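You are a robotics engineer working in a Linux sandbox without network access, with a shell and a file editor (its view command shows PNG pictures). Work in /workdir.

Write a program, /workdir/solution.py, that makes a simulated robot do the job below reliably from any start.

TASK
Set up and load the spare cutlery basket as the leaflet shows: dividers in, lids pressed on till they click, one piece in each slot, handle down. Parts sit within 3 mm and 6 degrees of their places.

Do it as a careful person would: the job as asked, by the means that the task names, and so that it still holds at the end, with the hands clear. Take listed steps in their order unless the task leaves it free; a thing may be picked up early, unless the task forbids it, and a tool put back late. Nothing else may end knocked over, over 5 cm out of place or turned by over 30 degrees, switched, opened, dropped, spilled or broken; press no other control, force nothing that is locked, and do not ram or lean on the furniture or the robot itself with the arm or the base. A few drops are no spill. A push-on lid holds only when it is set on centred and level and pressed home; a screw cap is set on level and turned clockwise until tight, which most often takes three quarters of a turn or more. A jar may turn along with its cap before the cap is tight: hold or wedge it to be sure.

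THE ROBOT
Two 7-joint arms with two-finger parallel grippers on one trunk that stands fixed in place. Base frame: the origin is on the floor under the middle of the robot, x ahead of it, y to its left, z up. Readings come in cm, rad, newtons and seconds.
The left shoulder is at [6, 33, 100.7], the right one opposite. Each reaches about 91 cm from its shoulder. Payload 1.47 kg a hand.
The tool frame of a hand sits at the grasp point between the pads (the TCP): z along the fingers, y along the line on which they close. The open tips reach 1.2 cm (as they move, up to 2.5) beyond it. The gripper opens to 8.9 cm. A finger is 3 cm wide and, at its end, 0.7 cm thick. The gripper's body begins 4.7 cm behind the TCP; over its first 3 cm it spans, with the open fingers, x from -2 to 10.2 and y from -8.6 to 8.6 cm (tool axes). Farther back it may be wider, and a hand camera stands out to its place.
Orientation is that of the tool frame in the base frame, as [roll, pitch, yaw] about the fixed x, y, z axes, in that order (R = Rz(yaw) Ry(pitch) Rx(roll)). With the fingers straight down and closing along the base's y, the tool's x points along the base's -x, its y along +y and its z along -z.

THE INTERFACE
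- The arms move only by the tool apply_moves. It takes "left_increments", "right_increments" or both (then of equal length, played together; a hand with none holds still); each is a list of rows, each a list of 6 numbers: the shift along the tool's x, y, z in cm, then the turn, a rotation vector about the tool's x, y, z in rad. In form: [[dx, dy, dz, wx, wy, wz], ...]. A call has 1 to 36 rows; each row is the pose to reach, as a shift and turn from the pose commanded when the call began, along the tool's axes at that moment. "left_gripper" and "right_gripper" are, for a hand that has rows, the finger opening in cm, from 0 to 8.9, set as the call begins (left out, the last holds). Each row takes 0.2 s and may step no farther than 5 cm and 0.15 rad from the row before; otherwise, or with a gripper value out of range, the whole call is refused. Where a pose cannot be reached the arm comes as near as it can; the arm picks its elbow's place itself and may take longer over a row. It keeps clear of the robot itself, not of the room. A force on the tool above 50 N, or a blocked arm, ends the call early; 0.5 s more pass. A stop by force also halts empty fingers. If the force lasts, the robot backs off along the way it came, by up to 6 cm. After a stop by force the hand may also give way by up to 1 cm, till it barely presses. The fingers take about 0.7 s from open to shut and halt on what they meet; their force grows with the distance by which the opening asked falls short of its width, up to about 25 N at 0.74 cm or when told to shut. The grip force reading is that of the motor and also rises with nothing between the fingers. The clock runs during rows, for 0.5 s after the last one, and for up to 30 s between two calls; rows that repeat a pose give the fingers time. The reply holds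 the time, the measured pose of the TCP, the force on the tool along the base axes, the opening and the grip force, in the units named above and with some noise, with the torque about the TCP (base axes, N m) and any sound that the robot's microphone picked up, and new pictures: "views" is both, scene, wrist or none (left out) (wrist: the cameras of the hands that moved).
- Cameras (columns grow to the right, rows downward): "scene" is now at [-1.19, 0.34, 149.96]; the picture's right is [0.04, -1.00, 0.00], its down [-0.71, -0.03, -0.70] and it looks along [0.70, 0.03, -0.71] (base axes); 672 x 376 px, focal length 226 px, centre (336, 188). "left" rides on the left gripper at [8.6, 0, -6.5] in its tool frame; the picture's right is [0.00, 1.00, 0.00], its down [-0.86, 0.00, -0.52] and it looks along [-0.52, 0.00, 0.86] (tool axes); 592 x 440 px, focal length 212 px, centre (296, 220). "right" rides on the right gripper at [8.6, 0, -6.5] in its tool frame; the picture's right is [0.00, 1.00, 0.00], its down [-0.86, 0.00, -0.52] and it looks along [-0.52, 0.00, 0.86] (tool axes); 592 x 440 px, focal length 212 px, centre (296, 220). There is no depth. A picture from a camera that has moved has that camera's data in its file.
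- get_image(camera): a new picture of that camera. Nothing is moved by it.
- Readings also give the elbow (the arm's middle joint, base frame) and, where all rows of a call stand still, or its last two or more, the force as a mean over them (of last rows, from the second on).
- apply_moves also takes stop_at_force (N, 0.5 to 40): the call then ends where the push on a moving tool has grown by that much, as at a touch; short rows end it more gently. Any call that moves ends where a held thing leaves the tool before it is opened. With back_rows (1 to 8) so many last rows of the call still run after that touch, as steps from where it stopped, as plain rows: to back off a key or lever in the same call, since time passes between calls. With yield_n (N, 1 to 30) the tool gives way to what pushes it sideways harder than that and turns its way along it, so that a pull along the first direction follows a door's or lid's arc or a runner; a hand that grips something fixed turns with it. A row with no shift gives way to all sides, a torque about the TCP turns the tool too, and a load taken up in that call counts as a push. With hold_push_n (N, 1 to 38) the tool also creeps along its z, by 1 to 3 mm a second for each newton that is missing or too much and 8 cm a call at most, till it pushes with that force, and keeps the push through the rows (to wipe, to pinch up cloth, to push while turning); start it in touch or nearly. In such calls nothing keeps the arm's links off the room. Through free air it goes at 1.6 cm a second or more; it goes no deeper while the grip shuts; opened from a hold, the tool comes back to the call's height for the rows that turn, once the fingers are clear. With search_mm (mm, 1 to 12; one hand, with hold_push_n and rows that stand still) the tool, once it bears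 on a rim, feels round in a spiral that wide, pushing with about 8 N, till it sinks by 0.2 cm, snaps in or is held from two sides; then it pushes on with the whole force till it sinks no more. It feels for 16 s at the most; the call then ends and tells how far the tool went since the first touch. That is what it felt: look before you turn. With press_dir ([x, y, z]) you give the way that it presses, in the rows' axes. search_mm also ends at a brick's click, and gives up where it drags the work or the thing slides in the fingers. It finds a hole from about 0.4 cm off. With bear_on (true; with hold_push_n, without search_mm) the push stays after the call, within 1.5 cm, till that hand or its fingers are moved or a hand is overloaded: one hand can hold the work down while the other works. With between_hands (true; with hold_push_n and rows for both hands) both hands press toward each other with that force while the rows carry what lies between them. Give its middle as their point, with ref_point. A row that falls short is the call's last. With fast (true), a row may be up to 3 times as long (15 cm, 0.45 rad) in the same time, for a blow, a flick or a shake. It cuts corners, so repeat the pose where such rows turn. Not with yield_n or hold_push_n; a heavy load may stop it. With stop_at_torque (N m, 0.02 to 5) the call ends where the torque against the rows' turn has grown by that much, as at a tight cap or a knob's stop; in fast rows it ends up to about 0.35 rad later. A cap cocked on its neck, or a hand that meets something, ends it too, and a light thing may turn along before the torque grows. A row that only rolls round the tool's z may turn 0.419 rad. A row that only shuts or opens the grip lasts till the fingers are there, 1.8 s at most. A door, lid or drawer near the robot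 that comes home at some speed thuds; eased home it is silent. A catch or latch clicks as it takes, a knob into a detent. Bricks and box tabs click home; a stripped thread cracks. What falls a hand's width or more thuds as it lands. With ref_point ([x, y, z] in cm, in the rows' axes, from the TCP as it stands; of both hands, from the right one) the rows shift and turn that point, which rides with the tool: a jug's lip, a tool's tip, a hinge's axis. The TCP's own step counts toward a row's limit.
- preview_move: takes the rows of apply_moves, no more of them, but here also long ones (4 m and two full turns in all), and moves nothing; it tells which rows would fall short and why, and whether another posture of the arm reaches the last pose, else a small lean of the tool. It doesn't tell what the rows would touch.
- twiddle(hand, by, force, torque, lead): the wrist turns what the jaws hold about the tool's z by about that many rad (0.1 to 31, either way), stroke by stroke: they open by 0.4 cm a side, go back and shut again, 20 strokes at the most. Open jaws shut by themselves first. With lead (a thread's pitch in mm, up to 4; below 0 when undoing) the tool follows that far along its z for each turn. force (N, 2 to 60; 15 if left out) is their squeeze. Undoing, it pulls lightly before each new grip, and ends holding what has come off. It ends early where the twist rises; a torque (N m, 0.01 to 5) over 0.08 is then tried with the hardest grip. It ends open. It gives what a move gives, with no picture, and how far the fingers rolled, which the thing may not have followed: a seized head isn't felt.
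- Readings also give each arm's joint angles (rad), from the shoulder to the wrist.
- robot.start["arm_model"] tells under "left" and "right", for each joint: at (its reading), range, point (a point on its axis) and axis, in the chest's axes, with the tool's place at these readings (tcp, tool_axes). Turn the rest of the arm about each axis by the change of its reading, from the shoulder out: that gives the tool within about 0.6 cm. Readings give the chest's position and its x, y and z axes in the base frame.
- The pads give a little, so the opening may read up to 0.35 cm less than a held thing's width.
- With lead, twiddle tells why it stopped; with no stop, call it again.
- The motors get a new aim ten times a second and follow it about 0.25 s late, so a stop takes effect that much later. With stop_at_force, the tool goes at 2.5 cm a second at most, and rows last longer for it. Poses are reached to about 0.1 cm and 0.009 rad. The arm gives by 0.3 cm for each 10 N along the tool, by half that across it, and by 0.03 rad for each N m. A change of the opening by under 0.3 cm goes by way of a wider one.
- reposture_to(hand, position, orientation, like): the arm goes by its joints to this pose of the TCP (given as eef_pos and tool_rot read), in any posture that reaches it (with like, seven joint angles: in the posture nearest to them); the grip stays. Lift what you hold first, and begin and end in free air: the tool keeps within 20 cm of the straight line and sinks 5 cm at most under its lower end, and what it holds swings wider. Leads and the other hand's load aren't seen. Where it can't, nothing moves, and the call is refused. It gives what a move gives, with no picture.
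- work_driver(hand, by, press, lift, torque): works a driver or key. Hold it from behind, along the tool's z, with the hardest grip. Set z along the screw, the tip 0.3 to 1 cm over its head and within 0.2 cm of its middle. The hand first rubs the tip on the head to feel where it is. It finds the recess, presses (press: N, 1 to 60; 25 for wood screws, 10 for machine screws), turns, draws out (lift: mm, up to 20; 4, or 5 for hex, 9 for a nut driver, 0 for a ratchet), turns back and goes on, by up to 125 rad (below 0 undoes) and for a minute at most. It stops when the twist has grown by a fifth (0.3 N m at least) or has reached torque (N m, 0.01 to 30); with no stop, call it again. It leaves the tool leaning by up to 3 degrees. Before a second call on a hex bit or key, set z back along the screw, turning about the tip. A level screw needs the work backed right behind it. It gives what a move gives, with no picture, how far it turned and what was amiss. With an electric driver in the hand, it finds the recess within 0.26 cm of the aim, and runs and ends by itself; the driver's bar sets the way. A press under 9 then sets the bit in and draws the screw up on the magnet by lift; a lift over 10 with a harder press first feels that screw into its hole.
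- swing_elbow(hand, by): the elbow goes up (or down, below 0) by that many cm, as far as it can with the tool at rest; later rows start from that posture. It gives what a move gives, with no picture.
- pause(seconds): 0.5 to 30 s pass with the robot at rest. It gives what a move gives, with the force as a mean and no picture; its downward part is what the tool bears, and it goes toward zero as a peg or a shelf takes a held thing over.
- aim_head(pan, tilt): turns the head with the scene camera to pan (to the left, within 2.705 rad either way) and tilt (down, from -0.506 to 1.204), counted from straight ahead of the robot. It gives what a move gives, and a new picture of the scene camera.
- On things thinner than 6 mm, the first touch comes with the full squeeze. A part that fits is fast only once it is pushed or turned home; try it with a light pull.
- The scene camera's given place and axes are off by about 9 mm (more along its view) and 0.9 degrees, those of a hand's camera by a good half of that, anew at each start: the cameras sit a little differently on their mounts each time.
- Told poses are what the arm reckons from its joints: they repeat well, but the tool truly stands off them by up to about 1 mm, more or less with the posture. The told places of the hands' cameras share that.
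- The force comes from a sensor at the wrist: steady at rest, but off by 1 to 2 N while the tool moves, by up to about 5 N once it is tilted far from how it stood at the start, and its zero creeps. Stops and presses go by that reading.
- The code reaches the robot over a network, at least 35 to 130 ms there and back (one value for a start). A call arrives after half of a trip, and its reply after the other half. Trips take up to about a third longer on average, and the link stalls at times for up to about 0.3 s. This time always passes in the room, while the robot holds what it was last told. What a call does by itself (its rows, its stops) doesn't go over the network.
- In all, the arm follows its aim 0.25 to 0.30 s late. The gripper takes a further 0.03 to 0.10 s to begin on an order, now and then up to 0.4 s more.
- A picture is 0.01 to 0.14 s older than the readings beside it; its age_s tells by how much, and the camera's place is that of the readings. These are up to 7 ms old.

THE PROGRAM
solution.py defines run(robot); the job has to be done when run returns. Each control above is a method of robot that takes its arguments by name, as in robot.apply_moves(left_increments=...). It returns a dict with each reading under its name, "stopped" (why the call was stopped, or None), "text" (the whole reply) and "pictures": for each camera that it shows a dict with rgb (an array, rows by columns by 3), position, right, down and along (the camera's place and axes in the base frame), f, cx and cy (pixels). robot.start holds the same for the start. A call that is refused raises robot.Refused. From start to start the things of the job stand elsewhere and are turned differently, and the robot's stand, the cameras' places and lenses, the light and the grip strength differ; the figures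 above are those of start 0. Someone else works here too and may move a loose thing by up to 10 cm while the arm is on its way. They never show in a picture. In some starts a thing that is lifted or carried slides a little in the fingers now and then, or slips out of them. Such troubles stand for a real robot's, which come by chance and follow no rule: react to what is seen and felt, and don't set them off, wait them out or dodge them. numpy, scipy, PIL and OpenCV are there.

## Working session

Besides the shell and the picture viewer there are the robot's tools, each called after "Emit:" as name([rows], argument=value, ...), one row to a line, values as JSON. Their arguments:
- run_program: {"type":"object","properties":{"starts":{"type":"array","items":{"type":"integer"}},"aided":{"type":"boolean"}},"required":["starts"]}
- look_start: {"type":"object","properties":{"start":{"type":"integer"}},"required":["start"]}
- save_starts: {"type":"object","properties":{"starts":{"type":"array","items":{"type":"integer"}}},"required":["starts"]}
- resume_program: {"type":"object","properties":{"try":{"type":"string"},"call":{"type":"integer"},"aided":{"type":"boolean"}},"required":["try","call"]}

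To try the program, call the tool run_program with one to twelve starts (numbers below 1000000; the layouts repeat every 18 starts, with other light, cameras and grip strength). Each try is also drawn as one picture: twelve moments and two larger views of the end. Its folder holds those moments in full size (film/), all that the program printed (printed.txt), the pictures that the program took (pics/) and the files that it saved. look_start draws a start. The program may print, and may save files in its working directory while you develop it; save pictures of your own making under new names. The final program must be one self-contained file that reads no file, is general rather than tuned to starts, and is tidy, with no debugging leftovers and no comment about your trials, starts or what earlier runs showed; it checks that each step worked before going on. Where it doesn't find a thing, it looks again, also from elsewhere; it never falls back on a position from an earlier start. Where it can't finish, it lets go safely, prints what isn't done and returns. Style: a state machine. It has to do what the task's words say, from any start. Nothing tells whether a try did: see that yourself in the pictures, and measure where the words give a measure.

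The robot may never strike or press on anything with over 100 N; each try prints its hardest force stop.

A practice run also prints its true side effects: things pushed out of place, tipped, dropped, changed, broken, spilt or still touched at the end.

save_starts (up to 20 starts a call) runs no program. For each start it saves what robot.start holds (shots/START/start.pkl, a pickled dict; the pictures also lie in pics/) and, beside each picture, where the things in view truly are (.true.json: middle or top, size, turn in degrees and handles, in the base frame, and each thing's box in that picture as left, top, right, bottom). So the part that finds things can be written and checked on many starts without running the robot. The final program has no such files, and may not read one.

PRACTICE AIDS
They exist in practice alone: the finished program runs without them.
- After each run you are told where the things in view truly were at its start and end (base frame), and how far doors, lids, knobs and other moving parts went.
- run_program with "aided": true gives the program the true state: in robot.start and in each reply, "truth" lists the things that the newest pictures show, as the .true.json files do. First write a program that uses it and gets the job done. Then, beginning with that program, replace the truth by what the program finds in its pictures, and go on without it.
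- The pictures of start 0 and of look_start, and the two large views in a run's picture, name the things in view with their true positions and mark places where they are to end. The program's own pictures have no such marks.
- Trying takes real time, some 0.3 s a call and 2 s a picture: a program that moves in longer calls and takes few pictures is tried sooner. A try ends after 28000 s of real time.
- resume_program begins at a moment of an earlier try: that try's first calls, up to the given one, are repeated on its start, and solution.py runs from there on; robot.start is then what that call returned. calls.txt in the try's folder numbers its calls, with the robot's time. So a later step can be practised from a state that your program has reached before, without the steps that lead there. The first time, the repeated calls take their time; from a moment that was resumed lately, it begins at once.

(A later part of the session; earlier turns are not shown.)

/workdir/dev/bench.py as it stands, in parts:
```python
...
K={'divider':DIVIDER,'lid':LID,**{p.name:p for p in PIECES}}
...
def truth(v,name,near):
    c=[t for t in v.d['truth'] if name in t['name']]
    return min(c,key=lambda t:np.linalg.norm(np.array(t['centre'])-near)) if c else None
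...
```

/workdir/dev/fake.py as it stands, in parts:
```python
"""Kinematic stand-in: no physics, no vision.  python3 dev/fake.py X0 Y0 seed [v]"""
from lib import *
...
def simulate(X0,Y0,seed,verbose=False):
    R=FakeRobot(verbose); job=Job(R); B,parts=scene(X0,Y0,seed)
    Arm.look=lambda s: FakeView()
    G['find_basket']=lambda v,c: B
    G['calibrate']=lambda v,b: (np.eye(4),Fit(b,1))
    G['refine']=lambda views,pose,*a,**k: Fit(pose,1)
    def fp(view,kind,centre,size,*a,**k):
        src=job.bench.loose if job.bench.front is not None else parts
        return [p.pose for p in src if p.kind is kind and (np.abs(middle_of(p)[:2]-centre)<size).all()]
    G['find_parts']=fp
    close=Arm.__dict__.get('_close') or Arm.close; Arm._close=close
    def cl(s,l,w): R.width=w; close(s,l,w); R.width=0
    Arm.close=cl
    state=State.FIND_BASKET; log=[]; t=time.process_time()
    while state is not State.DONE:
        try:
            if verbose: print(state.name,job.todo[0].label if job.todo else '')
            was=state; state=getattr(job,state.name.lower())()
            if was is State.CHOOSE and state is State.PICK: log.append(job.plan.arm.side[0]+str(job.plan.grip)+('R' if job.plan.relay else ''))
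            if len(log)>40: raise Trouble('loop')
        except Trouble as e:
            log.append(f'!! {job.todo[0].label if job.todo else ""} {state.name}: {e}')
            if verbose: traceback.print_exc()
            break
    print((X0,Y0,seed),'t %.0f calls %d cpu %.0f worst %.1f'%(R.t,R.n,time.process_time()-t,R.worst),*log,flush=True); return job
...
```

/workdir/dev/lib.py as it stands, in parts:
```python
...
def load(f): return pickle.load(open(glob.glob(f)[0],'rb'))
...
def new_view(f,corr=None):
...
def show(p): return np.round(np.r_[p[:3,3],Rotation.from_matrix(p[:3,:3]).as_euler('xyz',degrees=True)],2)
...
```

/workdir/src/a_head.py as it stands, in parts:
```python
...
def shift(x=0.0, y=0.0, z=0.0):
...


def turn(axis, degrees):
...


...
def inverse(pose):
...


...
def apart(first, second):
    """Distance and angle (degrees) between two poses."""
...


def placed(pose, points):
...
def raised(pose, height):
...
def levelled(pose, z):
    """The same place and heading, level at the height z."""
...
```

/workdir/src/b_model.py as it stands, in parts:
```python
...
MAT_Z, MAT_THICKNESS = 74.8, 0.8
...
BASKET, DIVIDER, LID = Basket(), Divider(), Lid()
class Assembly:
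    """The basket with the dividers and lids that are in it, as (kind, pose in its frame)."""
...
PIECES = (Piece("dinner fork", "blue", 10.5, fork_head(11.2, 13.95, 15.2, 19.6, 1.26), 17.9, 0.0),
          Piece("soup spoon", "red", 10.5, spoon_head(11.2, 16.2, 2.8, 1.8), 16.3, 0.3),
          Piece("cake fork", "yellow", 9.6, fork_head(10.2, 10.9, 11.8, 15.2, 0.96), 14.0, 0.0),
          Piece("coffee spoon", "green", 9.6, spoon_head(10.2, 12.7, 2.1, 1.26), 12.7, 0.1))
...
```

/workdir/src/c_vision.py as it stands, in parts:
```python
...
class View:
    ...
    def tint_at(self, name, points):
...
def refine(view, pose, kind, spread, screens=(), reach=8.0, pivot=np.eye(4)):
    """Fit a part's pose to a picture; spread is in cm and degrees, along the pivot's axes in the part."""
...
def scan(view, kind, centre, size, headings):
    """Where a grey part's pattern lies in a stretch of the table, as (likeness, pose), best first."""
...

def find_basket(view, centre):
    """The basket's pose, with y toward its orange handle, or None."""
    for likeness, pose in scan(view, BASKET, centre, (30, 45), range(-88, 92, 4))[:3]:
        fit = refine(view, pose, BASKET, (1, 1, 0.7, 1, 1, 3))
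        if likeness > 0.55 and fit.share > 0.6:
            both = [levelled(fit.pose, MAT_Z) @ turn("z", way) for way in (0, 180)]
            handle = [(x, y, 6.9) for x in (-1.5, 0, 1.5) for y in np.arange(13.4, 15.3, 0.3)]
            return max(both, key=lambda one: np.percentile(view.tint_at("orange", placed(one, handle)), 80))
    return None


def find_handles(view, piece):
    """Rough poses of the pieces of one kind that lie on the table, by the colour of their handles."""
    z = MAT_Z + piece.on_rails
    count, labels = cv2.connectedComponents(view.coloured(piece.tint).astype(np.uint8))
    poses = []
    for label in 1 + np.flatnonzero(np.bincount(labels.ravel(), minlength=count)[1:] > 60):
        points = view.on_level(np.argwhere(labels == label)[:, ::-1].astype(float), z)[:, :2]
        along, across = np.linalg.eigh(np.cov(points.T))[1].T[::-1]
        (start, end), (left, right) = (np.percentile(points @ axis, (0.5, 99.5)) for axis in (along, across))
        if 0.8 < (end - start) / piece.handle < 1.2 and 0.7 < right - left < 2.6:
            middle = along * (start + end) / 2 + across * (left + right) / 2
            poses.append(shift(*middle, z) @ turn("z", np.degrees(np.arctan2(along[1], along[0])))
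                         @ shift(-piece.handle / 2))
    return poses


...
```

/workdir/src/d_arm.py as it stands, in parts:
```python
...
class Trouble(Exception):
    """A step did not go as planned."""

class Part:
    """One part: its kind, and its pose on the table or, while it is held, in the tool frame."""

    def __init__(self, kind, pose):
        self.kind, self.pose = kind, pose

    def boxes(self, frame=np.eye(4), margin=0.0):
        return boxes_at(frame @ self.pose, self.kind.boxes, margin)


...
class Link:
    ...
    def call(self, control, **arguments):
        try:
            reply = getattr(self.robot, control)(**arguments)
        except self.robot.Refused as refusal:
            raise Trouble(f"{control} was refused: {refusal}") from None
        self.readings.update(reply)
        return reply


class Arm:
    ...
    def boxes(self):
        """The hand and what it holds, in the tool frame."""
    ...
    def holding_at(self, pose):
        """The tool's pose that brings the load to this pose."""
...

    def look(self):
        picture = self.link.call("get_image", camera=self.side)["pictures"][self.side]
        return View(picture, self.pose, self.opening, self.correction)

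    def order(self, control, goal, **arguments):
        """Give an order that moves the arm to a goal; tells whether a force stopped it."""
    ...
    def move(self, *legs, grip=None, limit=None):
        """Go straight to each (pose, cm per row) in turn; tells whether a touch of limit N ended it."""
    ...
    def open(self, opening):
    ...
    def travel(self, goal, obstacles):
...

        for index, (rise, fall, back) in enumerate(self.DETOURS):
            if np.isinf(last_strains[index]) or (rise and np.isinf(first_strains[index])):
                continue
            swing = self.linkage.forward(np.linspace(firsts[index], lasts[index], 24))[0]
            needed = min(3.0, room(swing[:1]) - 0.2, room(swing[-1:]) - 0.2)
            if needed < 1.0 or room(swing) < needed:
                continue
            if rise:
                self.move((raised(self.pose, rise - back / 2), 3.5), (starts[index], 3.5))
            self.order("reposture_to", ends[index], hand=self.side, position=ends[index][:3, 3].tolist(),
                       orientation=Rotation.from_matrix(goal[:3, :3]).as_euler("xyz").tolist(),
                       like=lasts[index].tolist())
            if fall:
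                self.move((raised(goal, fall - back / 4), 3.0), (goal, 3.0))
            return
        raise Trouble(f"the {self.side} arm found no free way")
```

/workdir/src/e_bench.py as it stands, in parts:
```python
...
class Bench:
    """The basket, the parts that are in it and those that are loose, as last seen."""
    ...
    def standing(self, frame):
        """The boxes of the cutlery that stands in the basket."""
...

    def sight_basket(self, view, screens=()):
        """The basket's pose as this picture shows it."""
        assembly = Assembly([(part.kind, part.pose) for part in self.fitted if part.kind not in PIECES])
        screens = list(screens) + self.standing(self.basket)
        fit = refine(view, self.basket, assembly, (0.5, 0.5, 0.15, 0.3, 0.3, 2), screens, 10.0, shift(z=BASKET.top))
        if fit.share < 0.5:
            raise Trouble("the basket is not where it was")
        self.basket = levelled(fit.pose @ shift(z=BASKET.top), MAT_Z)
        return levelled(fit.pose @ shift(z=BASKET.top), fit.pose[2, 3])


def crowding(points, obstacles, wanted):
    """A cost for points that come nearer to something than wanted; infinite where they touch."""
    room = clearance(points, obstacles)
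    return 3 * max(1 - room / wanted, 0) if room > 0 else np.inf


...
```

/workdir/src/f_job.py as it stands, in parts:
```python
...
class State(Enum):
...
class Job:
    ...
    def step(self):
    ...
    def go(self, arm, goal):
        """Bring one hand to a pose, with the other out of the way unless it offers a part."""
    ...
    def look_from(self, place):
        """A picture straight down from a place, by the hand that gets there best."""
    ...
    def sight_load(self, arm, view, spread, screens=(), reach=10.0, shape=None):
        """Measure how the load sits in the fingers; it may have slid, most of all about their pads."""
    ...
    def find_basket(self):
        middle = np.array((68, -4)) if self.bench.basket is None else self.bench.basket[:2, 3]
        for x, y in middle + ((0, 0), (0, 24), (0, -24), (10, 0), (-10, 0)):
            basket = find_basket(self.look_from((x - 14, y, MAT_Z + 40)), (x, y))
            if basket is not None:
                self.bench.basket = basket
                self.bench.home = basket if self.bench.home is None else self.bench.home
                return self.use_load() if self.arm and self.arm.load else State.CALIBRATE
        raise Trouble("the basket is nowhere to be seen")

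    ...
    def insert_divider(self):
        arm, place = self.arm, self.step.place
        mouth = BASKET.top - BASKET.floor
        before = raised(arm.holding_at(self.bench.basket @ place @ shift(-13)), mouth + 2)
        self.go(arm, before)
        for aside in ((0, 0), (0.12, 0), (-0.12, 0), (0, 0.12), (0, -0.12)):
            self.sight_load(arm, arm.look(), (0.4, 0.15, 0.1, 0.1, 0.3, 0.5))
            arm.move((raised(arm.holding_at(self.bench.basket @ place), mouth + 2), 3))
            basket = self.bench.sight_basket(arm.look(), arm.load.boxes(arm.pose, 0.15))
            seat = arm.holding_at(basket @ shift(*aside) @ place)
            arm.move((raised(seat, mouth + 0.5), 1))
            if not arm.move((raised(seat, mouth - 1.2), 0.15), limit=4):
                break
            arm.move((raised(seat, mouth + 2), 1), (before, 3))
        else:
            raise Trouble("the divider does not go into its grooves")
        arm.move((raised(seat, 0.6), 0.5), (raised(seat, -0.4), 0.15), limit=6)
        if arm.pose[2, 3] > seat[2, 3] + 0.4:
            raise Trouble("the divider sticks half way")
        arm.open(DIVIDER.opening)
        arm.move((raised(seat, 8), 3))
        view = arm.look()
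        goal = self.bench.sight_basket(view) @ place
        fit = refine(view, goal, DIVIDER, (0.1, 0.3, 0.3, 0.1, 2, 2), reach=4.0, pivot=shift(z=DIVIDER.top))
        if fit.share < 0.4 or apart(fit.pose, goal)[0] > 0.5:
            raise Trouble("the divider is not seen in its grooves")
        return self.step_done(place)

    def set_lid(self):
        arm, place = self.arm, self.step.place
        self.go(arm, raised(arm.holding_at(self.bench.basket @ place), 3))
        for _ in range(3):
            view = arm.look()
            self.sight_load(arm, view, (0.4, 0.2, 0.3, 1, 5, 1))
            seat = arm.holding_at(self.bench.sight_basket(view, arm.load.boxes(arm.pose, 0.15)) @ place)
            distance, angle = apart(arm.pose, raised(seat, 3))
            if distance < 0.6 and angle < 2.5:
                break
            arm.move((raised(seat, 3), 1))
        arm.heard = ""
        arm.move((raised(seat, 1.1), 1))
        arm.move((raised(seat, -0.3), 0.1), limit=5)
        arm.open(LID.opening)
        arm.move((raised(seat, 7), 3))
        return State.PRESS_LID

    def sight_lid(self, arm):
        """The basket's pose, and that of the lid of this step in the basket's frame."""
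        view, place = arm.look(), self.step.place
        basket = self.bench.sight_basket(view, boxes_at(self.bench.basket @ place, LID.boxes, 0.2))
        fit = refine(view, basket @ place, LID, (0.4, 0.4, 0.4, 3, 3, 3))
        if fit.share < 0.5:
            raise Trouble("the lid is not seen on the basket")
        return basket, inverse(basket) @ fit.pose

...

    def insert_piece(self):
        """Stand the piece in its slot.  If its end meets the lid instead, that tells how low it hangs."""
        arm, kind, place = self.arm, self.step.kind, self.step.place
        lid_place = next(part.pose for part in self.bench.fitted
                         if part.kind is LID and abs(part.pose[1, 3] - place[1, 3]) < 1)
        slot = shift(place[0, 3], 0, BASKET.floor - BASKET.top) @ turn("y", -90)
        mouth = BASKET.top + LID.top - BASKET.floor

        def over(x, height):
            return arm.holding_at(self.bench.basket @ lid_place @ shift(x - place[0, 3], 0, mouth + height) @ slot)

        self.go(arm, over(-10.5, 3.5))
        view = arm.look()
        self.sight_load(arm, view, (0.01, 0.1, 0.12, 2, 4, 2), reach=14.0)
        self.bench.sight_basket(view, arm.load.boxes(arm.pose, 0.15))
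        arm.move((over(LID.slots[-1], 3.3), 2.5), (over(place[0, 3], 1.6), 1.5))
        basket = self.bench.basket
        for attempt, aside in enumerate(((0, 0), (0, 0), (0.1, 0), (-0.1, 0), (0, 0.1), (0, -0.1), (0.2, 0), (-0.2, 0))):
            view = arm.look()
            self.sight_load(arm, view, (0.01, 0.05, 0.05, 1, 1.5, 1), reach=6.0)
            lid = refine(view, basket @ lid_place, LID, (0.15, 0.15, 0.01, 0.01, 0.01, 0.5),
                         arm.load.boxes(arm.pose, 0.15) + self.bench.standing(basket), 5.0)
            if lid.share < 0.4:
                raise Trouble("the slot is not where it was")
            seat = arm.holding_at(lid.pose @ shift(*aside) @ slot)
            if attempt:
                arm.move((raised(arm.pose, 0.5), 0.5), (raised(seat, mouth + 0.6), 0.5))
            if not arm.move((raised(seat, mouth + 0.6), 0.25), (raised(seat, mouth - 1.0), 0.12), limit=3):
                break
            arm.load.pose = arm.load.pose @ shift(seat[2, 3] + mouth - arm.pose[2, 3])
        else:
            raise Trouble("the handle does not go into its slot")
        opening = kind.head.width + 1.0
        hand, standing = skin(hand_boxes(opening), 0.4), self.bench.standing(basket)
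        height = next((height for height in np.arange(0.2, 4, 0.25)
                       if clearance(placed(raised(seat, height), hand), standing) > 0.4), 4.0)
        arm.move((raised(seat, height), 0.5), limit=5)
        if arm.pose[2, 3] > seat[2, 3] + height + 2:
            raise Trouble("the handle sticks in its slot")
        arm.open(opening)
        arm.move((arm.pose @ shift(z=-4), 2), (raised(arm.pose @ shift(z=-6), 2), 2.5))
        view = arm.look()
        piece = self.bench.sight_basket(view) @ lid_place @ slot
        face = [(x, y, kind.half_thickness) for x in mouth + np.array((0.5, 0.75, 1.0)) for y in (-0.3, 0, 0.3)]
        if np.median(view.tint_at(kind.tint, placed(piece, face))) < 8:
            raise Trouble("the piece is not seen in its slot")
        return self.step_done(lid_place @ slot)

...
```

```bash
cd /workdir; for r in 012_start0 012_start1 012_start12 012_start6 014_start1 014_start6 014_start17; do echo $r; awk '/== set_lid/{on=1} /== choose/{on=0} on' runs/$r/printed.txt | grep -E "^  [0-9]+ t|fit lid" | sed -E 's/ q \[[^]]*\]//; s/the force on the tool changed by as much as was asked; the commanded pose.*there//' | cut -c1-150 | awk '/fit lid/{printf "        FIT %s\n", substr($0,14,70); next} {print}' | grep -E "stopped|FIT|app 4|heard" | head -36; done 2>&1 | head -150
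```

```text
012_start0
  86 t164 l app 4 [71.79, 1.76, 89.24] F [0.2, 0.0, -0.1] w 2.85
        FIT share 0.75 moved [-0.16  0.08 -0.01] [-0.2   0.53  1.04] at [78.94  1.
  89 t169 l app 15 [71.76, 1.55, 86.3] F [0.2, 1.0, 1.0] w 2.85 stopped in row 15 (left hand): the force on the tool changed by as much as was asked; 
  91 t171 l app 4 [71.8, 1.68, 93.26] F [0.3, -0.2, -0.1] w 4.4
        FIT share 0.90 moved [-0.02  0.    0.11] [-0.6   0.6   0.08] at [78.9   1.
  95 t180 l app 22 [78.5, 1.67, 86.28] F [-5.5, 3.0, 15.4] w 2.64 heard: snap
        FIT share 0.73 moved [ 0.01  0.03 -0.06] [-0.06 -1.47  0.22] at [78.94  1.
  106 t200 r app 4 [57.89, 7.05, 94.47] F [-0.5, -0.4, -0.4] w 2.8
  108 t203 r app 4 [71.56, -4.25, 89.23] F [-0.4, -0.5, -0.2] w 2.8
        FIT share 0.70 moved [-0.09 -0.03 -0.11] [ 0.05 -0.76 -0.36] at [78.83 -4.
  111 t208 r app 15 [71.97, -4.34, 86.52] F [0.0, -0.4, 0.4] w 2.8 stopped in row 14 (right hand): the force on the tool changed by as much as was ask
  113 t211 r app 4 [71.95, -4.33, 93.4] F [-0.7, -0.4, 0.0] w 4.4
        FIT share 0.87 moved [0.06 0.01 0.14] [0.1  0.14 0.19] at [79.29 -4.38 82.
  115 t213 r app 4 [79.35, -4.41, 90.33] F [-0.6, -0.7, -0.3] w 2.59
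  117 t219 r app 22 [79.34, -4.3, 86.42] F [-8.4, -3.0, 15.1] w 2.69 heard: snap
  118 t220 r app 4 [74.99, -4.52, 89.45] F [-0.4, -0.6, -0.1] w 2.59
        FIT share 0.72 moved [ 0.04  0.03 -0.05] [-0.34 -0.07 -0.03] at [79.28 -4.
  128 t237 r app 4 [60.81, -30.37, 94.6] F [-0.4, -0.3, -0.2] w 2.8
        FIT share 0.86 moved [-0.07 -0.08 -0.08] [-0.26 -0.45  0.21] at [ 79.23 -1
  132 t246 r app 15 [72.02, -10.27, 86.51] F [-0.5, -1.0, 0.6] w 2.8 stopped in row 15 (right hand): the force on the tool changed by as much as was a
  134 t248 r app 4 [72.04, -10.26, 93.47] F [-0.3, 0.0, -0.1] w 4.4
        FIT share 0.86 moved [0.03 0.   0.17] [ 0.16 -0.2  -0.32] at [ 79.29 -10.3
  136 t250 r app 4 [79.3, -10.27, 90.39] F [-0.8, -0.5, 0.2] w 2.59
  138 t256 r app 21 [79.4, -10.26, 86.55] F [-7.5, -3.4, 16.4] w 2.69 heard: snap
  139 t257 r app 4 [74.9, -10.38, 89.27] F [-0.1, -0.8, 0.2] w 2.59
        FIT share 0.79 moved [0.08 0.   0.07] [-0.34  0.84 -0.23] at [ 79.39 -10.3
  150 t276 r app 4 [71.93, -16.36, 89.36] F [-0.3, -0.5, -0.4] w 2.8
        FIT share 0.69 moved [-0.06 -0.07 -0.11] [-0.09 -0.54 -0.09] at [ 79.25 -1
  153 t281 r app 15 [72.05, -16.31, 86.52] F [-0.2, -0.9, 0.6] w 2.8 stopped in row 15 (right hand): the force on the tool changed by as much as was a
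  155 t283 r app 4 [72.11, -16.31, 93.49] F [-0.4, -0.6, 0.2] w 4.4
        FIT share 0.85 moved [ 0.05 -0.02  0.13] [-0.07 -0.04  0.19] at [ 79.4  -1
  157 t285 r app 4 [79.47, -16.27, 90.34] F [0.1, -0.3, -0.1] w 2.59
  159 t291 r app 22 [79.42, -16.28, 86.44] F [-0.4, -1.1, 0.7] w 2.59 heard: snap stopped in row 21 (right hand): the force on the tool changed by as 
  160 t292 r app 4 [75.16, -16.35, 90.88] F [-0.2, -0.7, 0.0] w 2.59
        FIT share 0.83 moved [ 0.02 -0.03 -0.03] [-0.17  0.43  0.03] at [ 79.43 -1
012_start1
  91 t177 l app 4 [61.99, 6.8, 89.36] F [-0.3, 0.8, -1.1] w 2.81
        FIT share 0.67 moved [-0.22  0.17 -0.15] [ 0.51  0.27 -0.2 ] at [69.12  6.
  94 t182 l app 15 [62.14, 6.79, 86.57] F [0.0, 1.4, 0.7] w 2.81 stopped in row 14 (left hand): the force on the tool changed by as much as was asked;
  96 t184 l app 4 [62.12, 6.77, 93.42] F [0.0, 0.4, -0.5] w 4.4
        FIT share 0.81 moved [ 0.01 -0.    0.16] [-0.74 -0.    0.22] at [69.28  6.
  98 t186 l app 4 [69.83, 6.85, 90.35] F [-0.2, 0.6, -0.6] w 2.6
  100 t192 l app 21 [69.89, 6.85, 86.37] F [-1.0, 0.8, 1.5] w 2.6 heard: snap stopped in row 21 (left hand): the force on the tool changed by as much 
  101 t194 l app 4 [65.19, 6.87, 91.53] F [0.1, 0.6, -0.5] w 2.6
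        FIT share 0.79 moved [0.   0.03 0.02] [-0.61 -0.2   0.11] at [69.35  6.85 
  111 t212 r app 4 [49.37, 11.71, 94.61] F [0.3, -0.3, 0.2] w 2.81
  113 t216 r app 4 [61.92, 0.95, 89.37] F [0.2, -0.4, 0.0] w 2.81
        FIT share 0.70 moved [-0.01 -0.07 -0.04] [ 0.15 -0.39 -0.25] at [69.26  0.
  116 t222 r app 16 [61.94, 0.9, 86.42] F [0.3, -0.6, 0.8] w 2.81 stopped in row 16 (right hand): the force on the tool changed by as much as was aske
  118 t224 r app 4 [61.93, 0.9, 93.45] F [0.2, -0.3, 0.3] w 4.4
        FIT share 0.69 moved [0.02 0.04 0.22] [-0.17 -0.68 -0.11] at [69.29  0.77 
  120 t226 r app 4 [69.85, 0.63, 90.13] F [0.2, -0.4, 0.0] w 2.6
  122 t232 r app 22 [69.79, 0.98, 86.42] F [-1.7, -0.2, 2.8] w 3.08 heard: snap stopped in row 21 (right hand): the force on the tool changed by as mu
  123 t233 r app 4 [65.15, 0.54, 91.54] F [0.2, -0.3, 0.3] w 2.6
        FIT share 0.72 moved [-0.01 -0.    0.09] [-0.09 -0.99 -0.03] at [69.3   0.
  134 t252 r app 4 [61.94, -5.18, 89.36] F [0.2, -0.4, -0.1] w 2.81
        FIT share 0.71 moved [-0.04 -0.08 -0.15] [-0.21 -0.99 -0.08] at [69.28 -5.
  137 t257 r app 15 [62.0, -5.05, 86.54] F [0.1, -1.0, 1.4] w 2.81 stopped in row 14 (right hand): the force on the tool changed by as much as was ask
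  139 t260 r app 4 [62.05, -5.06, 93.5] F [0.0, -0.7, 0.3] w 4.4
        FIT share 0.70 moved [ 0.   -0.01  0.21] [ 0.16 -0.65 -0.18] at [69.27 -5.
  141 t261 r app 4 [69.81, -5.25, 90.25] F [-0.2, -0.6, 0.8] w 2.6
  143 t267 r app 22 [69.87, -5.15, 86.43] F [-0.8, -0.2, 1.8] w 2.6 heard: snap stopped in row 21 (right hand): the force on the tool changed by as mu
  144 t269 r app 4 [65.08, -5.23, 91.45] F [0.1, -0.5, 0.4] w 2.6
        FIT share 0.81 moved [-0.01 -0.01  0.07] [-0.15 -1.08 -0.1 ] at [69.31 -5.
  154 t285 r app 4 [61.93, -11.16, 89.31] F [0.1, -0.6, 0.3] w 2.81
        FIT share 0.73 moved [-0.09 -0.07 -0.21] [ 0.17 -1.03  0.23] at [ 69.22 -1
  157 t290 r app 16 [62.0, -11.08, 86.52] F [0.0, -0.6, 0.8] w 2.81 stopped in row 16 (right hand): the force on the tool changed by as much as was as
  159 t293 r app 4 [62.06, -11.04, 93.6] F [0.3, -0.3, 0.3] w 4.4
        FIT share 0.77 moved [ 0.   -0.02  0.19] [ 0.29 -0.57 -0.13] at [ 69.3  -1
  161 t294 r app 4 [69.86, -11.16, 90.21] F [0.3, -0.5, 0.5] w 2.6
  163 t300 r app 21 [69.95, -11.12, 86.43] F [-1.1, -1.2, 2.7] w 2.48 heard: snap stopped in row 20 (right hand): the force on the tool changed by as 
  164 t301 r app 4 [65.03, -11.09, 91.46] F [0.2, -0.4, 0.0] w 2.52
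012_start12
  92 t186 l app 4 [56.63, 6.79, 89.26] F [-0.9, 0.4, -0.9] w 2.8
        FIT share 0.79 moved [0.04 0.15 0.  ] [0.25 0.26 0.56] at [64.01  7.05 85.
  95 t192 l app 16 [56.49, 6.8, 86.26] F [-0.7, 0.2, 0.4] w 2.8 stopped in row 16 (left hand): the force on the tool changed by as much as was asked; 
  97 t194 l app 4 [56.47, 6.73, 93.3] F [-0.5, 0.4, -0.4] w 4.4
        FIT share 0.77 moved [0.03 0.03 0.12] [-0.47  0.52 -0.07] at [63.9   6.91 
  99 t196 l app 4 [64.48, 6.93, 90.21] F [-0.9, 0.3, -0.3] w 2.6
  101 t202 l app 21 [64.45, 6.88, 86.39] F [-1.7, 1.2, 1.6] w 2.6 heard: snap stopped in row 19 (left hand): the force on the tool changed by as much 
  102 t204 l app 4 [59.69, 6.93, 91.54] F [-0.6, 0.2, -0.7] w 2.6
        FIT share 0.70 moved [ 0.02  0.05 -0.03] [-0.01  0.11  0.05] at [63.92  6.
  111 t219 l app 4 [43.47, 21.89, 94.59] F [-0.3, -0.1, -0.7] w 2.8
  113 t224 l app 4 [56.51, 0.88, 89.35] F [-0.9, 0.2, -0.5] w 2.8
        FIT share 0.79 moved [ 0.16  0.19 -0.07] [ 0.42  0.43 -0.05] at [64.    1.
  116 t228 l app 16 [56.37, 0.71, 86.96] F [-1.0, 0.6, -0.2] w 2.8 stopped in row 10 (left hand): the force on the tool changed by as much as was aske
  118 t230 l app 4 [56.31, 0.76, 93.41] F [-0.3, 0.4, -0.3] w 4.4
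        FIT share 0.79 moved [-0.02  0.04  0.19] [-0.04  0.39  0.38] at [63.88  0.
  120 t232 l app 4 [64.5, 0.92, 90.18] F [-0.9, 0.3, -0.5] w 2.6
  122 t239 l app 22 [64.55, 0.76, 86.38] F [-0.8, 0.2, 1.3] w 2.88 heard: snap stopped in row 22 (left hand): the force on the tool changed by as much
  123 t240 l app 4 [59.73, 0.85, 91.48] F [-0.3, -0.1, -0.3] w 2.65
        FIT share 0.72 moved [0.02 0.05 0.  ] [ 0.08 -0.11  0.08] at [63.94  0.89 
  135 t260 l app 4 [56.58, -5.05, 89.28] F [-0.6, 0.2, -0.7] w 2.8
        FIT share 0.83 moved [ 0.14  0.13 -0.04] [0.03 0.19 0.39] at [64.04 -4.88 
  138 t266 l app 15 [56.39, -5.29, 86.32] F [-0.6, 0.5, -0.1] w 2.8 stopped in row 15 (left hand): the force on the tool changed by as much as was ask
  140 t268 l app 4 [56.38, -5.21, 93.32] F [-1.0, 0.4, -0.3] w 4.4
        FIT share 0.84 moved [0.03 0.01 0.23] [ 0.04 -0.04  0.01] at [63.93 -5.14 
  142 t270 l app 4 [64.5, -5.11, 90.15] F [-0.6, 0.1, -0.4] w 2.6
  144 t276 l app 21 [64.54, -5.22, 86.35] F [-5.8, 3.5, 17.1] w 2.65 heard: snap
  145 t278 l app 4 [59.69, -5.03, 90.01] F [-0.6, 0.2, -0.3] w 2.6
        FIT share 0.77 moved [0.   0.04 0.09] [ 0.3  -0.22  0.06] at [63.91 -5.12 
  156 t300 r app 4 [56.53, -11.15, 89.38] F [0.2, 1.3, -0.1] w 2.8
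        FIT share 0.72 moved [-0.1  -0.06 -0.16] [-0.1  -0.75  0.13] at [ 63.81 -1
  159 t306 r app 16 [56.72, -11.21, 86.61] F [0.0, 0.9, 1.0] w 2.8 stopped in row 15 (right hand): the force on the tool changed by as much as was ask
  161 t308 r app 4 [56.8, -11.32, 93.44] F [-0.3, 0.7, 0.5] w 4.4
        FIT share 0.89 moved [0.02 0.03 0.13] [ 0.04  0.43 -0.41] at [ 63.99 -11.2
  163 t310 r app 4 [64.55, -11.35, 90.23] F [-0.2, 0.5, 0.2] w 2.6
  165 t316 r app 22 [64.57, -11.21, 86.44] F [0.2, 0.7, 2.0] w 2.6 heard: snap stopped in row 20 (right hand): the force on the tool changed by as muc
  166 t317 r app 4 [59.73, -11.37, 91.53] F [0.1, 1.2, 0.0] w 2.6
012_start6
  88 t168 r app 4 [51.91, 1.96, 89.36] F [-0.1, -0.2, 0.2] w 2.81
        FIT share 0.77 moved [ 0.13  0.04 -0.04] [ 0.22  0.01 -0.1 ] at [59.38  1.
  91 t173 r app 15 [51.71, 1.77, 86.44] F [-0.1, 0.3, 1.3] w 2.81 stopped in row 15 (right hand): the force on the tool changed by as much as was aske
  93 t175 r app 4 [51.75, 1.71, 93.37] F [-0.1, 0.3, 0.8] w 4.4
        FIT share 0.85 moved [0.08 0.02 0.13] [0.01 0.29 0.21] at [59.24  1.75 82.
  95 t177 r app 4 [59.69, 1.71, 90.21] F [0.1, 0.1, 0.8] w 2.59
  97 t183 r app 22 [59.77, 1.73, 86.33] F [-0.2, 0.7, 1.2] w 1.7 heard: snap stopped in row 21 (right hand): the force on the tool changed by as much 
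  98 t184 r app 4 [54.97, 1.81, 91.55] F [0.1, 0.1, 0.4] w 2.59
        FIT share 0.81 moved [0.02 0.04 0.07] [-0.53  0.87  0.19] at [59.21  1.81 
  108 t199 r app 4 [39.75, 5.18, 94.58] F [0.2, -0.2, 0.2] w 2.81
  110 t204 r app 4 [51.73, -4.13, 89.23] F [0.0, 0.0, 0.3] w 2.81
        FIT share 0.79 moved [ 0.1   0.02 -0.07] [0.3  0.17 0.2 ] at [59.15 -4.19 
  113 t209 r app 16 [51.71, -4.09, 86.44] F [-0.5, 0.1, 1.5] w 2.81 stopped in row 16 (right hand): the force on the tool changed by as much as was as
  115 t211 r app 4 [51.78, -4.08, 93.44] F [0.2, -0.2, 0.6] w 4.4
        FIT share 0.90 moved [0.03 0.04 0.18] [ 0.24  0.48 -0.03] at [59.16 -4.16 
  117 t213 r app 4 [59.73, -4.32, 90.29] F [0.3, 0.6, 0.6] w 2.59
  119 t219 r app 22 [59.7, -4.29, 86.33] F [0.4, -1.5, 3.2] w 1.66 heard: snap stopped in row 21 (right hand): the force on the tool changed by as muc
  120 t220 r app 4 [54.86, -3.96, 91.53] F [0.2, 0.2, 0.5] w 2.55
        FIT share 0.86 moved [0.03 0.03 0.09] [0.23 0.31 0.09] at [59.18 -4.16 82.
        FIT share 0.80 moved [-0.11 -0.13 -0.09] [-0.34 -0.4  -0.05] at [ 58.91 -1
  136 t248 l app 4 [51.99, -10.19, 93.14] F [0.0, -1.2, -0.4] w 4.4
        FIT share 0.87 moved [-0.01 -0.02  0.2 ] [-0.29  0.3   0.02] at [ 59.12 -1
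  138 t250 l app 4 [59.67, -10.4, 90.18] F [-0.1, -1.4, -0.6] w 2.59
  140 t256 l app 22 [59.77, -10.63, 86.42] F [-0.4, -2.0, 2.8] w 1.63 heard: snap stopped in row 22 (left hand): the force on the tool changed by as m
  141 t257 l app 4 [55.03, -10.19, 91.48] F [0.0, -1.5, -0.3] w 2.59
        FIT share 0.83 moved [-0.05  0.01  0.06] [-0.09  0.29  0.14] at [ 59.08 -1
        FIT share 0.76 moved [ 0.1   0.01 -0.05] [ 0.42 -0.26 -0.69] at [ 59.22 -1
  156 t283 r app 15 [51.76, -16.15, 86.39] F [0.0, 0.3, 1.1] w 2.81 stopped in row 14 (right hand): the force on the tool changed by as much as was as
  158 t286 r app 4 [51.71, -16.15, 93.34] F [0.0, 0.4, 0.6] w 4.4
        FIT share 0.98 moved [ 0.03 -0.03  0.19] [ 0.39 -0.2  -0.11] at [ 59.18 -1
  160 t288 r app 4 [59.72, -16.14, 90.25] F [-0.1, 0.1, 0.6] w 2.59
  162 t293 r app 22 [59.8, -15.93, 86.32] F [-1.1, 0.3, 2.4] w 2.59 heard: snap stopped in row 21 (right hand): the force on the tool changed by as mu
  163 t295 r app 4 [54.97, -16.27, 91.55] F [0.2, 0.3, 0.2] w 2.59
        FIT share 0.83 moved [ 0.01 -0.01  0.03] [ 0.15  0.63 -0.17] at [ 59.19 -1
014_start1
  91 t181 l app 4 [62.03, 6.67, 89.24] F [0.4, 0.5, -0.6] w 2.81
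        FIT share 0.72 moved [-0.15  0.15 -0.17] [ 0.34  0.71 -0.17] at [69.2   6.
  94 t186 l app 15 [62.08, 6.6, 86.48] F [-0.6, 0.8, 0.3] w 2.81 stopped in row 15 (left hand): the force on the tool changed by as much as was asked;
  96 t188 l app 4 [62.03, 6.69, 93.4] F [-0.2, 0.5, -0.5] w 4.4
```

```bash
cd /workdir; export OMP_NUM_THREADS=1; python3 - <<'EOF'
p='src/f_job.py'; s=open(p).read()
a=s.index('    def insert_piece(self):'); b=s.index('        opening = kind.head.width + 1.0')
s=s[:a]+'''    def insert_piece(self):
        """Lower the handle into its slot leaning, one corner first; draw that to the walls and right it."""
        arm, kind, place = self.arm, self.step.kind, self.step.place
        lid_place = next(part.pose for part in self.bench.fitted
                         if part.kind is LID and abs(part.pose[1, 3] - place[1, 3]) < 1)
        slot = shift(place[0, 3], 0, BASKET.floor - BASKET.top) @ turn("y", -90)
        mouth = BASKET.top + LID.top - BASKET.floor
        corner = shift(place[0, 3] - kind.half_thickness, -kind.width / 2, LID.top)

        def holding(x, y, z, lean=1.0):
            """The tool's pose for the handle's corner this far from its place in the slot's mouth."""
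            leaning = corner @ shift(x, y, z) @ turn("y", -14 * lean) @ turn("x", 10 * lean) @ inverse(corner)
            return arm.holding_at(lid @ leaning @ raised(slot, mouth))

        lid = self.bench.basket @ lid_place
        self.go(arm, holding(-10.5 - place[0, 3], 0, 3.5))
        view = arm.look()
        self.sight_load(arm, view, (0.01, 0.1, 0.12, 2, 4, 2), reach=14.0)
        self.bench.sight_basket(view, arm.load.boxes(arm.pose, 0.15))
        basket = self.bench.basket
        lid = basket @ lid_place
        arm.move((holding(LID.slots[-1] - place[0, 3], 0.35, 3.3), 2.5), (holding(0.33, 0.35, 1.5), 1.5))
        for x in (0.33, 0.33, 0.0, 0.6):
            view = arm.look()
            self.sight_load(arm, view, (0.01, 0.05, 0.05, 1, 1.5, 1), reach=6.0)
            lid, share = refine(view, basket @ lid_place, LID, (0.15, 0.15, 0.01, 0.01, 0.01, 0.5),
                                arm.load.boxes(arm.pose, 0.15) + self.bench.standing(basket), 5.0)
            if share < 0.4:
                raise Trouble("the slot is not where it was")
            if arm.move((holding(x, 0.35, 0.5), 0.4), (holding(x, 0.35, -0.7), 0.1), limit=2.5):
                arm.feel_load(0.8 * (arm.pose - holding(x, 0.35, -0.19))[2, 3], view)
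            z = (arm.pose - holding(x, 0.35, 0))[2, 3]
            righting = [(holding(-0.2, -0.2, z - 0.6 * share, 1 - share), 2) for share in (0.25, 0.5, 0.75, 1)]
            if not arm.move((holding(-0.2, -0.2, z), 0.15), *righting, (holding(0, 0, z - 1.4, 0), 0.3), limit=7):
                break
            arm.move((raised(arm.pose, 1.5), 0.5), (holding(0.33, 0.35, 1.5), 1.5))
        else:
            raise Trouble("the handle does not go into its slot")
        seat = arm.holding_at(lid @ slot)
'''+s[b:]
a=s.index('    def set_lid(self):'); b=s.index('    def sight_lid(self, arm):')
s=s[:a]+'''    def set_lid(self):
        """Lower the lid over its two pegs; if it comes to rest on top of them, lift it and aim anew."""
        arm, place = self.arm, self.step.place
        self.go(arm, raised(arm.holding_at(self.bench.basket @ place), 3.5))
        for aside in ((0, 0), (0, 0), (0, 0), (0.25, 0), (-0.25, 0), (0, 0.25), (0, -0.25)):
            view = arm.look()
            self.sight_load(arm, view, (0.4, 0.2, 0.3, 1, 5, 1))
            basket = self.bench.sight_basket(view, arm.load.boxes(arm.pose, 0.15))
            seat = arm.holding_at(basket @ shift(*aside) @ place)
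            distance, angle = apart(arm.pose, raised(seat, 3.2))
            if distance < 0.9 and angle < 2.5:
                arm.heard = ""
                arm.move((raised(seat, 1.3), 1))
                arm.move((raised(seat, -0.3), 0.1), limit=5)
                if arm.pose[2, 3] < seat[2, 3] + 0.5:
                    break
            arm.move((raised(seat, 3), 1))
        else:
            raise Trouble("the lid does not go over its pegs")
        arm.open(LID.opening)
        arm.move((raised(seat, 7), 3))
        return State.PRESS_LID

'''+s[b:]
s=s.replace("place @ shift(-13)), mouth + 2)","place @ shift(-17.5)), mouth + 2)")
s=s.replace('''            basket = find_basket(self.look_from((x - 14, y, MAT_Z + 40)), (x, y))
            if basket is not None:
                self.bench.basket = basket
                self.bench.home = basket if self.bench.home is None else self.bench.home
                return''','''            if self.bench.find_basket(self.look_from((x - 14, y, MAT_Z + 40)), (x, y)):
                return''')
open(p,'w').write(s)

p='src/d_arm.py'; s=open(p).read()
s=s.replace('''    def look(self):
''','''    def feel_load(self, lower, view):
        """The load's origin hangs that much lower than it seemed, on the same line of sight."""
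        pose = self.pose @ self.load.pose
        sight = (pose - self.pose @ inverse(view.tool) @ view.camera)[:3, 3]
        self.load.pose = inverse(self.pose) @ shift(*sight * -lower / sight[2]) @ pose

    def look(self):
''')
a=s.index("            if rise:\n                self.move((raised(self.pose, rise"); b=s.index("            if fall:")
s=s[:a]+'''            if rise:
                self.move((raised(starts[0], rise - back / 2), 3.5), (starts[index], 3.5))
            try:
                self.order("reposture_to", ends[index], hand=self.side, position=ends[index][:3, 3].tolist(),
                           orientation=Rotation.from_matrix(goal[:3, :3]).as_euler("xyz").tolist(),
                           like=lasts[index].tolist())
            except Refusal:
                continue
'''+s[b:]
s=s.replace('''class Part:
''','''class Refusal(Trouble):
    """The robot would not make a move."""


class Part:
''').replace('''raise Trouble(f"{control} was refused''','''raise Refusal(f"{control} was refused''')
open(p,'w').write(s)

p='src/c_vision.py'; s=open(p).read()
a=s.index('def find_basket(view, centre):'); b=s.index('def find_handles(view, piece):')
s=s[:a]+'''def guess_baskets(view, centre):
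    """Rough poses that the basket may have, each with y toward the end that looks more orange."""
    handle = [(x, y, 6.9) for x in (-1.5, 0, 1.5) for y in np.arange(13.4, 15.3, 0.3)]
    return [max((pose, pose @ turn("z", 180)),
                key=lambda one: np.percentile(view.tint_at("orange", placed(one, handle)), 80))
            for likeness, pose in scan(view, BASKET, centre, (30, 45), range(-88, 92, 4))[:3] if likeness > 0.5]


'''+s[b:]
open(p,'w').write(s)

p='src/e_bench.py'; s=open(p).read()
a=s.index('    def sight_basket(self, view, screens=()):'); b=s.index('def crowding(')
s=s[:a]+'''    def fit_basket(self, view, guess, spread, screens=()):
        assembly = Assembly([(part.kind, part.pose) for part in self.fitted if part.kind not in PIECES])
        return refine(view, guess, assembly, spread, list(screens) + self.standing(guess), 10.0, shift(z=BASKET.top))

    def find_basket(self, view, centre):
        """Look for the basket all round a place; tells whether it is there."""
        guesses = guess_baskets(view, centre) + ([] if self.basket is None else [self.basket])
        fits = [self.fit_basket(view, guess, (1, 1, 0.7, 1, 1, 3)) for guess in guesses]
        pose, share = max(fits, key=lambda fit: fit.share, default=(None, 0))
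        if share > 0.55:
            self.basket = levelled(pose @ shift(z=BASKET.top), MAT_Z)
            self.home = self.basket if self.home is None else self.home
        return share > 0.55

    def sight_basket(self, view, screens=()):
        """The basket's pose as this picture shows it."""
        fit = self.fit_basket(view, self.basket, (0.5, 0.5, 0.15, 0.3, 0.3, 2), screens)
        if fit.share < 0.5:
            raise Trouble("the basket is not where it was")
        self.basket = levelled(fit.pose @ shift(z=BASKET.top), MAT_Z)
        return levelled(fit.pose @ shift(z=BASKET.top), fit.pose[2, 3])


'''+s[b:]
open(p,'w').write(s)
p='dev/fake.py'; s=open(p).read()
s=s.replace("G['find_basket']=lambda v,c: B","G['guess_baskets']=lambda v,c: [B]")
open(p,'w').write(s)
EOF
cat > tmp/fb.py <<'EOF'
import sys; sys.path.insert(0,'/workdir/dev')
from bench import *
for f in sorted(glob.glob('/workdir/runs/01[2-9]*/v*find_basket*')):
    v=new_view(f); b=Bench(); b.fitted=[Part(K[x[1]],x[2]) for x in v.d['fitted'][1]]
    c=v.camera[:2,3]+(14,0)
    g=guess_baskets(v,c); fits=[b.fit_basket(v,x,(1,1,.7,1,1,3)) for x in g]; tb=truth(v,'basket',np.zeros(3))
    print(f[14:],len(b.fitted),tb and (tb['centre'],tb['yaw']),[(show(x)[[0,1,5]],show(y.pose)[[0,1,5]],round(y.share,2)) for x,y in zip(g,fits)])
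EOF
python3 tmp/fb.py 2>&1 | sed 's/array//g; s/np.float64//g'; cd dev; timeout 500 python3 fake.py 63 4.5 1 & timeout 500 python3 fake.py 43 -5.5 2; wait
```

```text
012_start0/v0004_find_basket_r.pkl 0 ([63.0, -0.3, 78.4], -90.0) [(([80.07, -7.47,  0.  ]), ([79.21, -7.61, -0.2 ]), (0.94)), (([ 46.57, -35.72,   0.  ]), ([ 46.64, -35.69,   0.15]), (0.26)), (([ 46.57, -43.47,   0.  ]), ([ 46.59, -43.47,  -0.61]), (0.2))]
012_start1/v0004_find_basket_r.pkl 0 ([53.0, -0.5, 78.4], -90.0) [(([69.26, -2.01,  0.  ]), ([68.97, -2.13,  0.64]), (1.0)), (([ 46.51,  36.49, 180.  ]), ([  46.42,   37.24, -179.05]), (0.34)), (([  80.76,   -1.01, -176.  ]), ([  81.64,   -0.86, -178.92]), (0.3))]
012_start12/v0004_find_basket_r.pkl 0 ([48.0, -0.5, 78.4], -90.0) [(([64.28, -2.49,  0.  ]), ([64.54, -2.49,  0.1 ]), (1.0)), (([64.28,  2.51,  0.  ]), ([64.32,  1.33,  0.21]), (0.73)), (([ 60.53, -42.99, 180.  ]), ([ 60.1 , -44.56, 179.95]), (0.49))]
012_start6/v0004_find_basket_r.pkl 0 ([43.0, -0.3, 78.4], -90.0) [(([59.57, -7.82,  0.  ]), ([59.62, -7.84, -0.55]), (0.98)), (([ 84.07, -15.07,  64.  ]), ([ 83.56, -14.84,  65.84]), (0.46)), (([59.57, -1.82,  0.  ]), ([59.63, -1.7 , -0.66]), (0.63))]
014_start0/v0004_find_basket_r.pkl 0 ([63.0, -0.3, 78.4], -90.0) [(([80.1 , -7.56,  0.  ]), ([79.21, -7.62, -0.16]), (0.98)), (([ 46.6 , -35.81,   0.  ]), ([ 46.62, -35.75,  -0.09]), (0.28)), (([ 46.6 , -43.31,   0.  ]), ([ 46.63, -43.31,  -0.41]), (0.2))]
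014_start0/v0068_find_basket_r.pkl 0 ([63.0, -5.5, 78.4], -90.0) [(([78.81, -7.33,  0.  ]), ([79.02, -7.37,  0.78]), (0.93)), (([ 90.56,  -7.08, 180.  ]), ([  90.53,   -6.23, -179.97]), (0.3))]
014_start1/v0004_find_basket_r.pkl 0 ([53.0, -0.5, 78.4], -90.0) [(([69.32, -1.96,  0.  ]), ([69.  , -2.14,  0.63]), (0.98)), (([46.82, 36.54, -4.  ]), ([46.49, 37.31,  0.75]), (0.31)), (([ 80.82,  -0.21, 180.  ]), ([  81.94,    0.79, -179.09]), (0.3))]
014_start1/v0114_find_basket_r.pkl 4 ([69.4, -2.4, 78.8], -91.0) [(([69.11, -2.26,  0.  ]), ([69.29, -2.3 , -0.56]), (0.83)), (([ 82.61,  26.24, 180.  ]), ([ 82.2 ,  26.52, 178.35]), (0.08)), (([ 46.86, -37.51, -16.  ]), ([ 46.87, -37.85, -14.24]), (0.16))]
014_start17/v0004_find_basket_r.pkl 0 ([63.0, -0.7, 78.4], -90.0) [(([79.1 ,  2.85,  0.  ]), ([79.46,  2.95, -0.26]), (0.98)), (([82.6, -2.9, 88. ]), ([83.41, -3.26, 90.05]), (0.57)), (([ 46.6 , -44.15, 180.  ]), ([ 46.66, -44.15, 179.65]), (0.18))]
014_start17/v0100_find_basket_l.pkl 3 ([78.8, 2.5, 78.8], -90.0) [(([78.55,  2.53,  0.  ]), ([78.65,  2.46,  0.36]), (0.62)), (([90.3 , -4.72,  0.  ]), ([90.32, -4.87,  0.69]), (0.23)), (([78.3 ,  5.53,  0.  ]), ([78.63,  5.49,  0.22]), (0.51))]
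014_start6/v0004_find_basket_r.pkl 0 ([43.0, -0.3, 78.4], -90.0) [(([59.42, -7.77,  0.  ]), ([59.63, -7.83, -0.55]), (0.95)), (([ 83.42, -14.77,  64.  ]), ([ 83.53, -14.82,  65.72]), (0.5)), (([59.67, -2.02,  0.  ]), ([59.65, -1.98, -0.52]), (0.66))]
014_start6/v0154_find_basket_r.pkl 6 ([59.4, -1.2, 78.8], -90.0) [(([58.65, -7.37,  0.  ]), ([59.18, -7.26, -0.77]), (0.89)), (([ 53.9 , -43.87,   4.  ]), ([ 54.36, -45.8 ,  -0.43]), (0.29))]
014_start6/v0158_find_basket_l.pkl 6 ([59.4, -1.2, 78.8], -90.0) [(([58.91, -7.65,  0.  ]), ([59.28, -7.61, -0.13]), (0.92))]
(43.0, -5.5, 2) t 273 calls 111 cpu 9 worst 0.5 r0 r0 r0 l0 r0 l0 r0 !! lid 4 PICK: the right arm fell short
The basket is set up and loaded.
(63.0, 4.5, 1) t 1113 calls 499 cpu 67 worst 0.6 l1 l1 r1 l0 l0 r0 r0 l0R r0 l0R r0 l0R r0 l0R r0 l0 l0 r0 r0 r0 r0R l0 r0 r0
```

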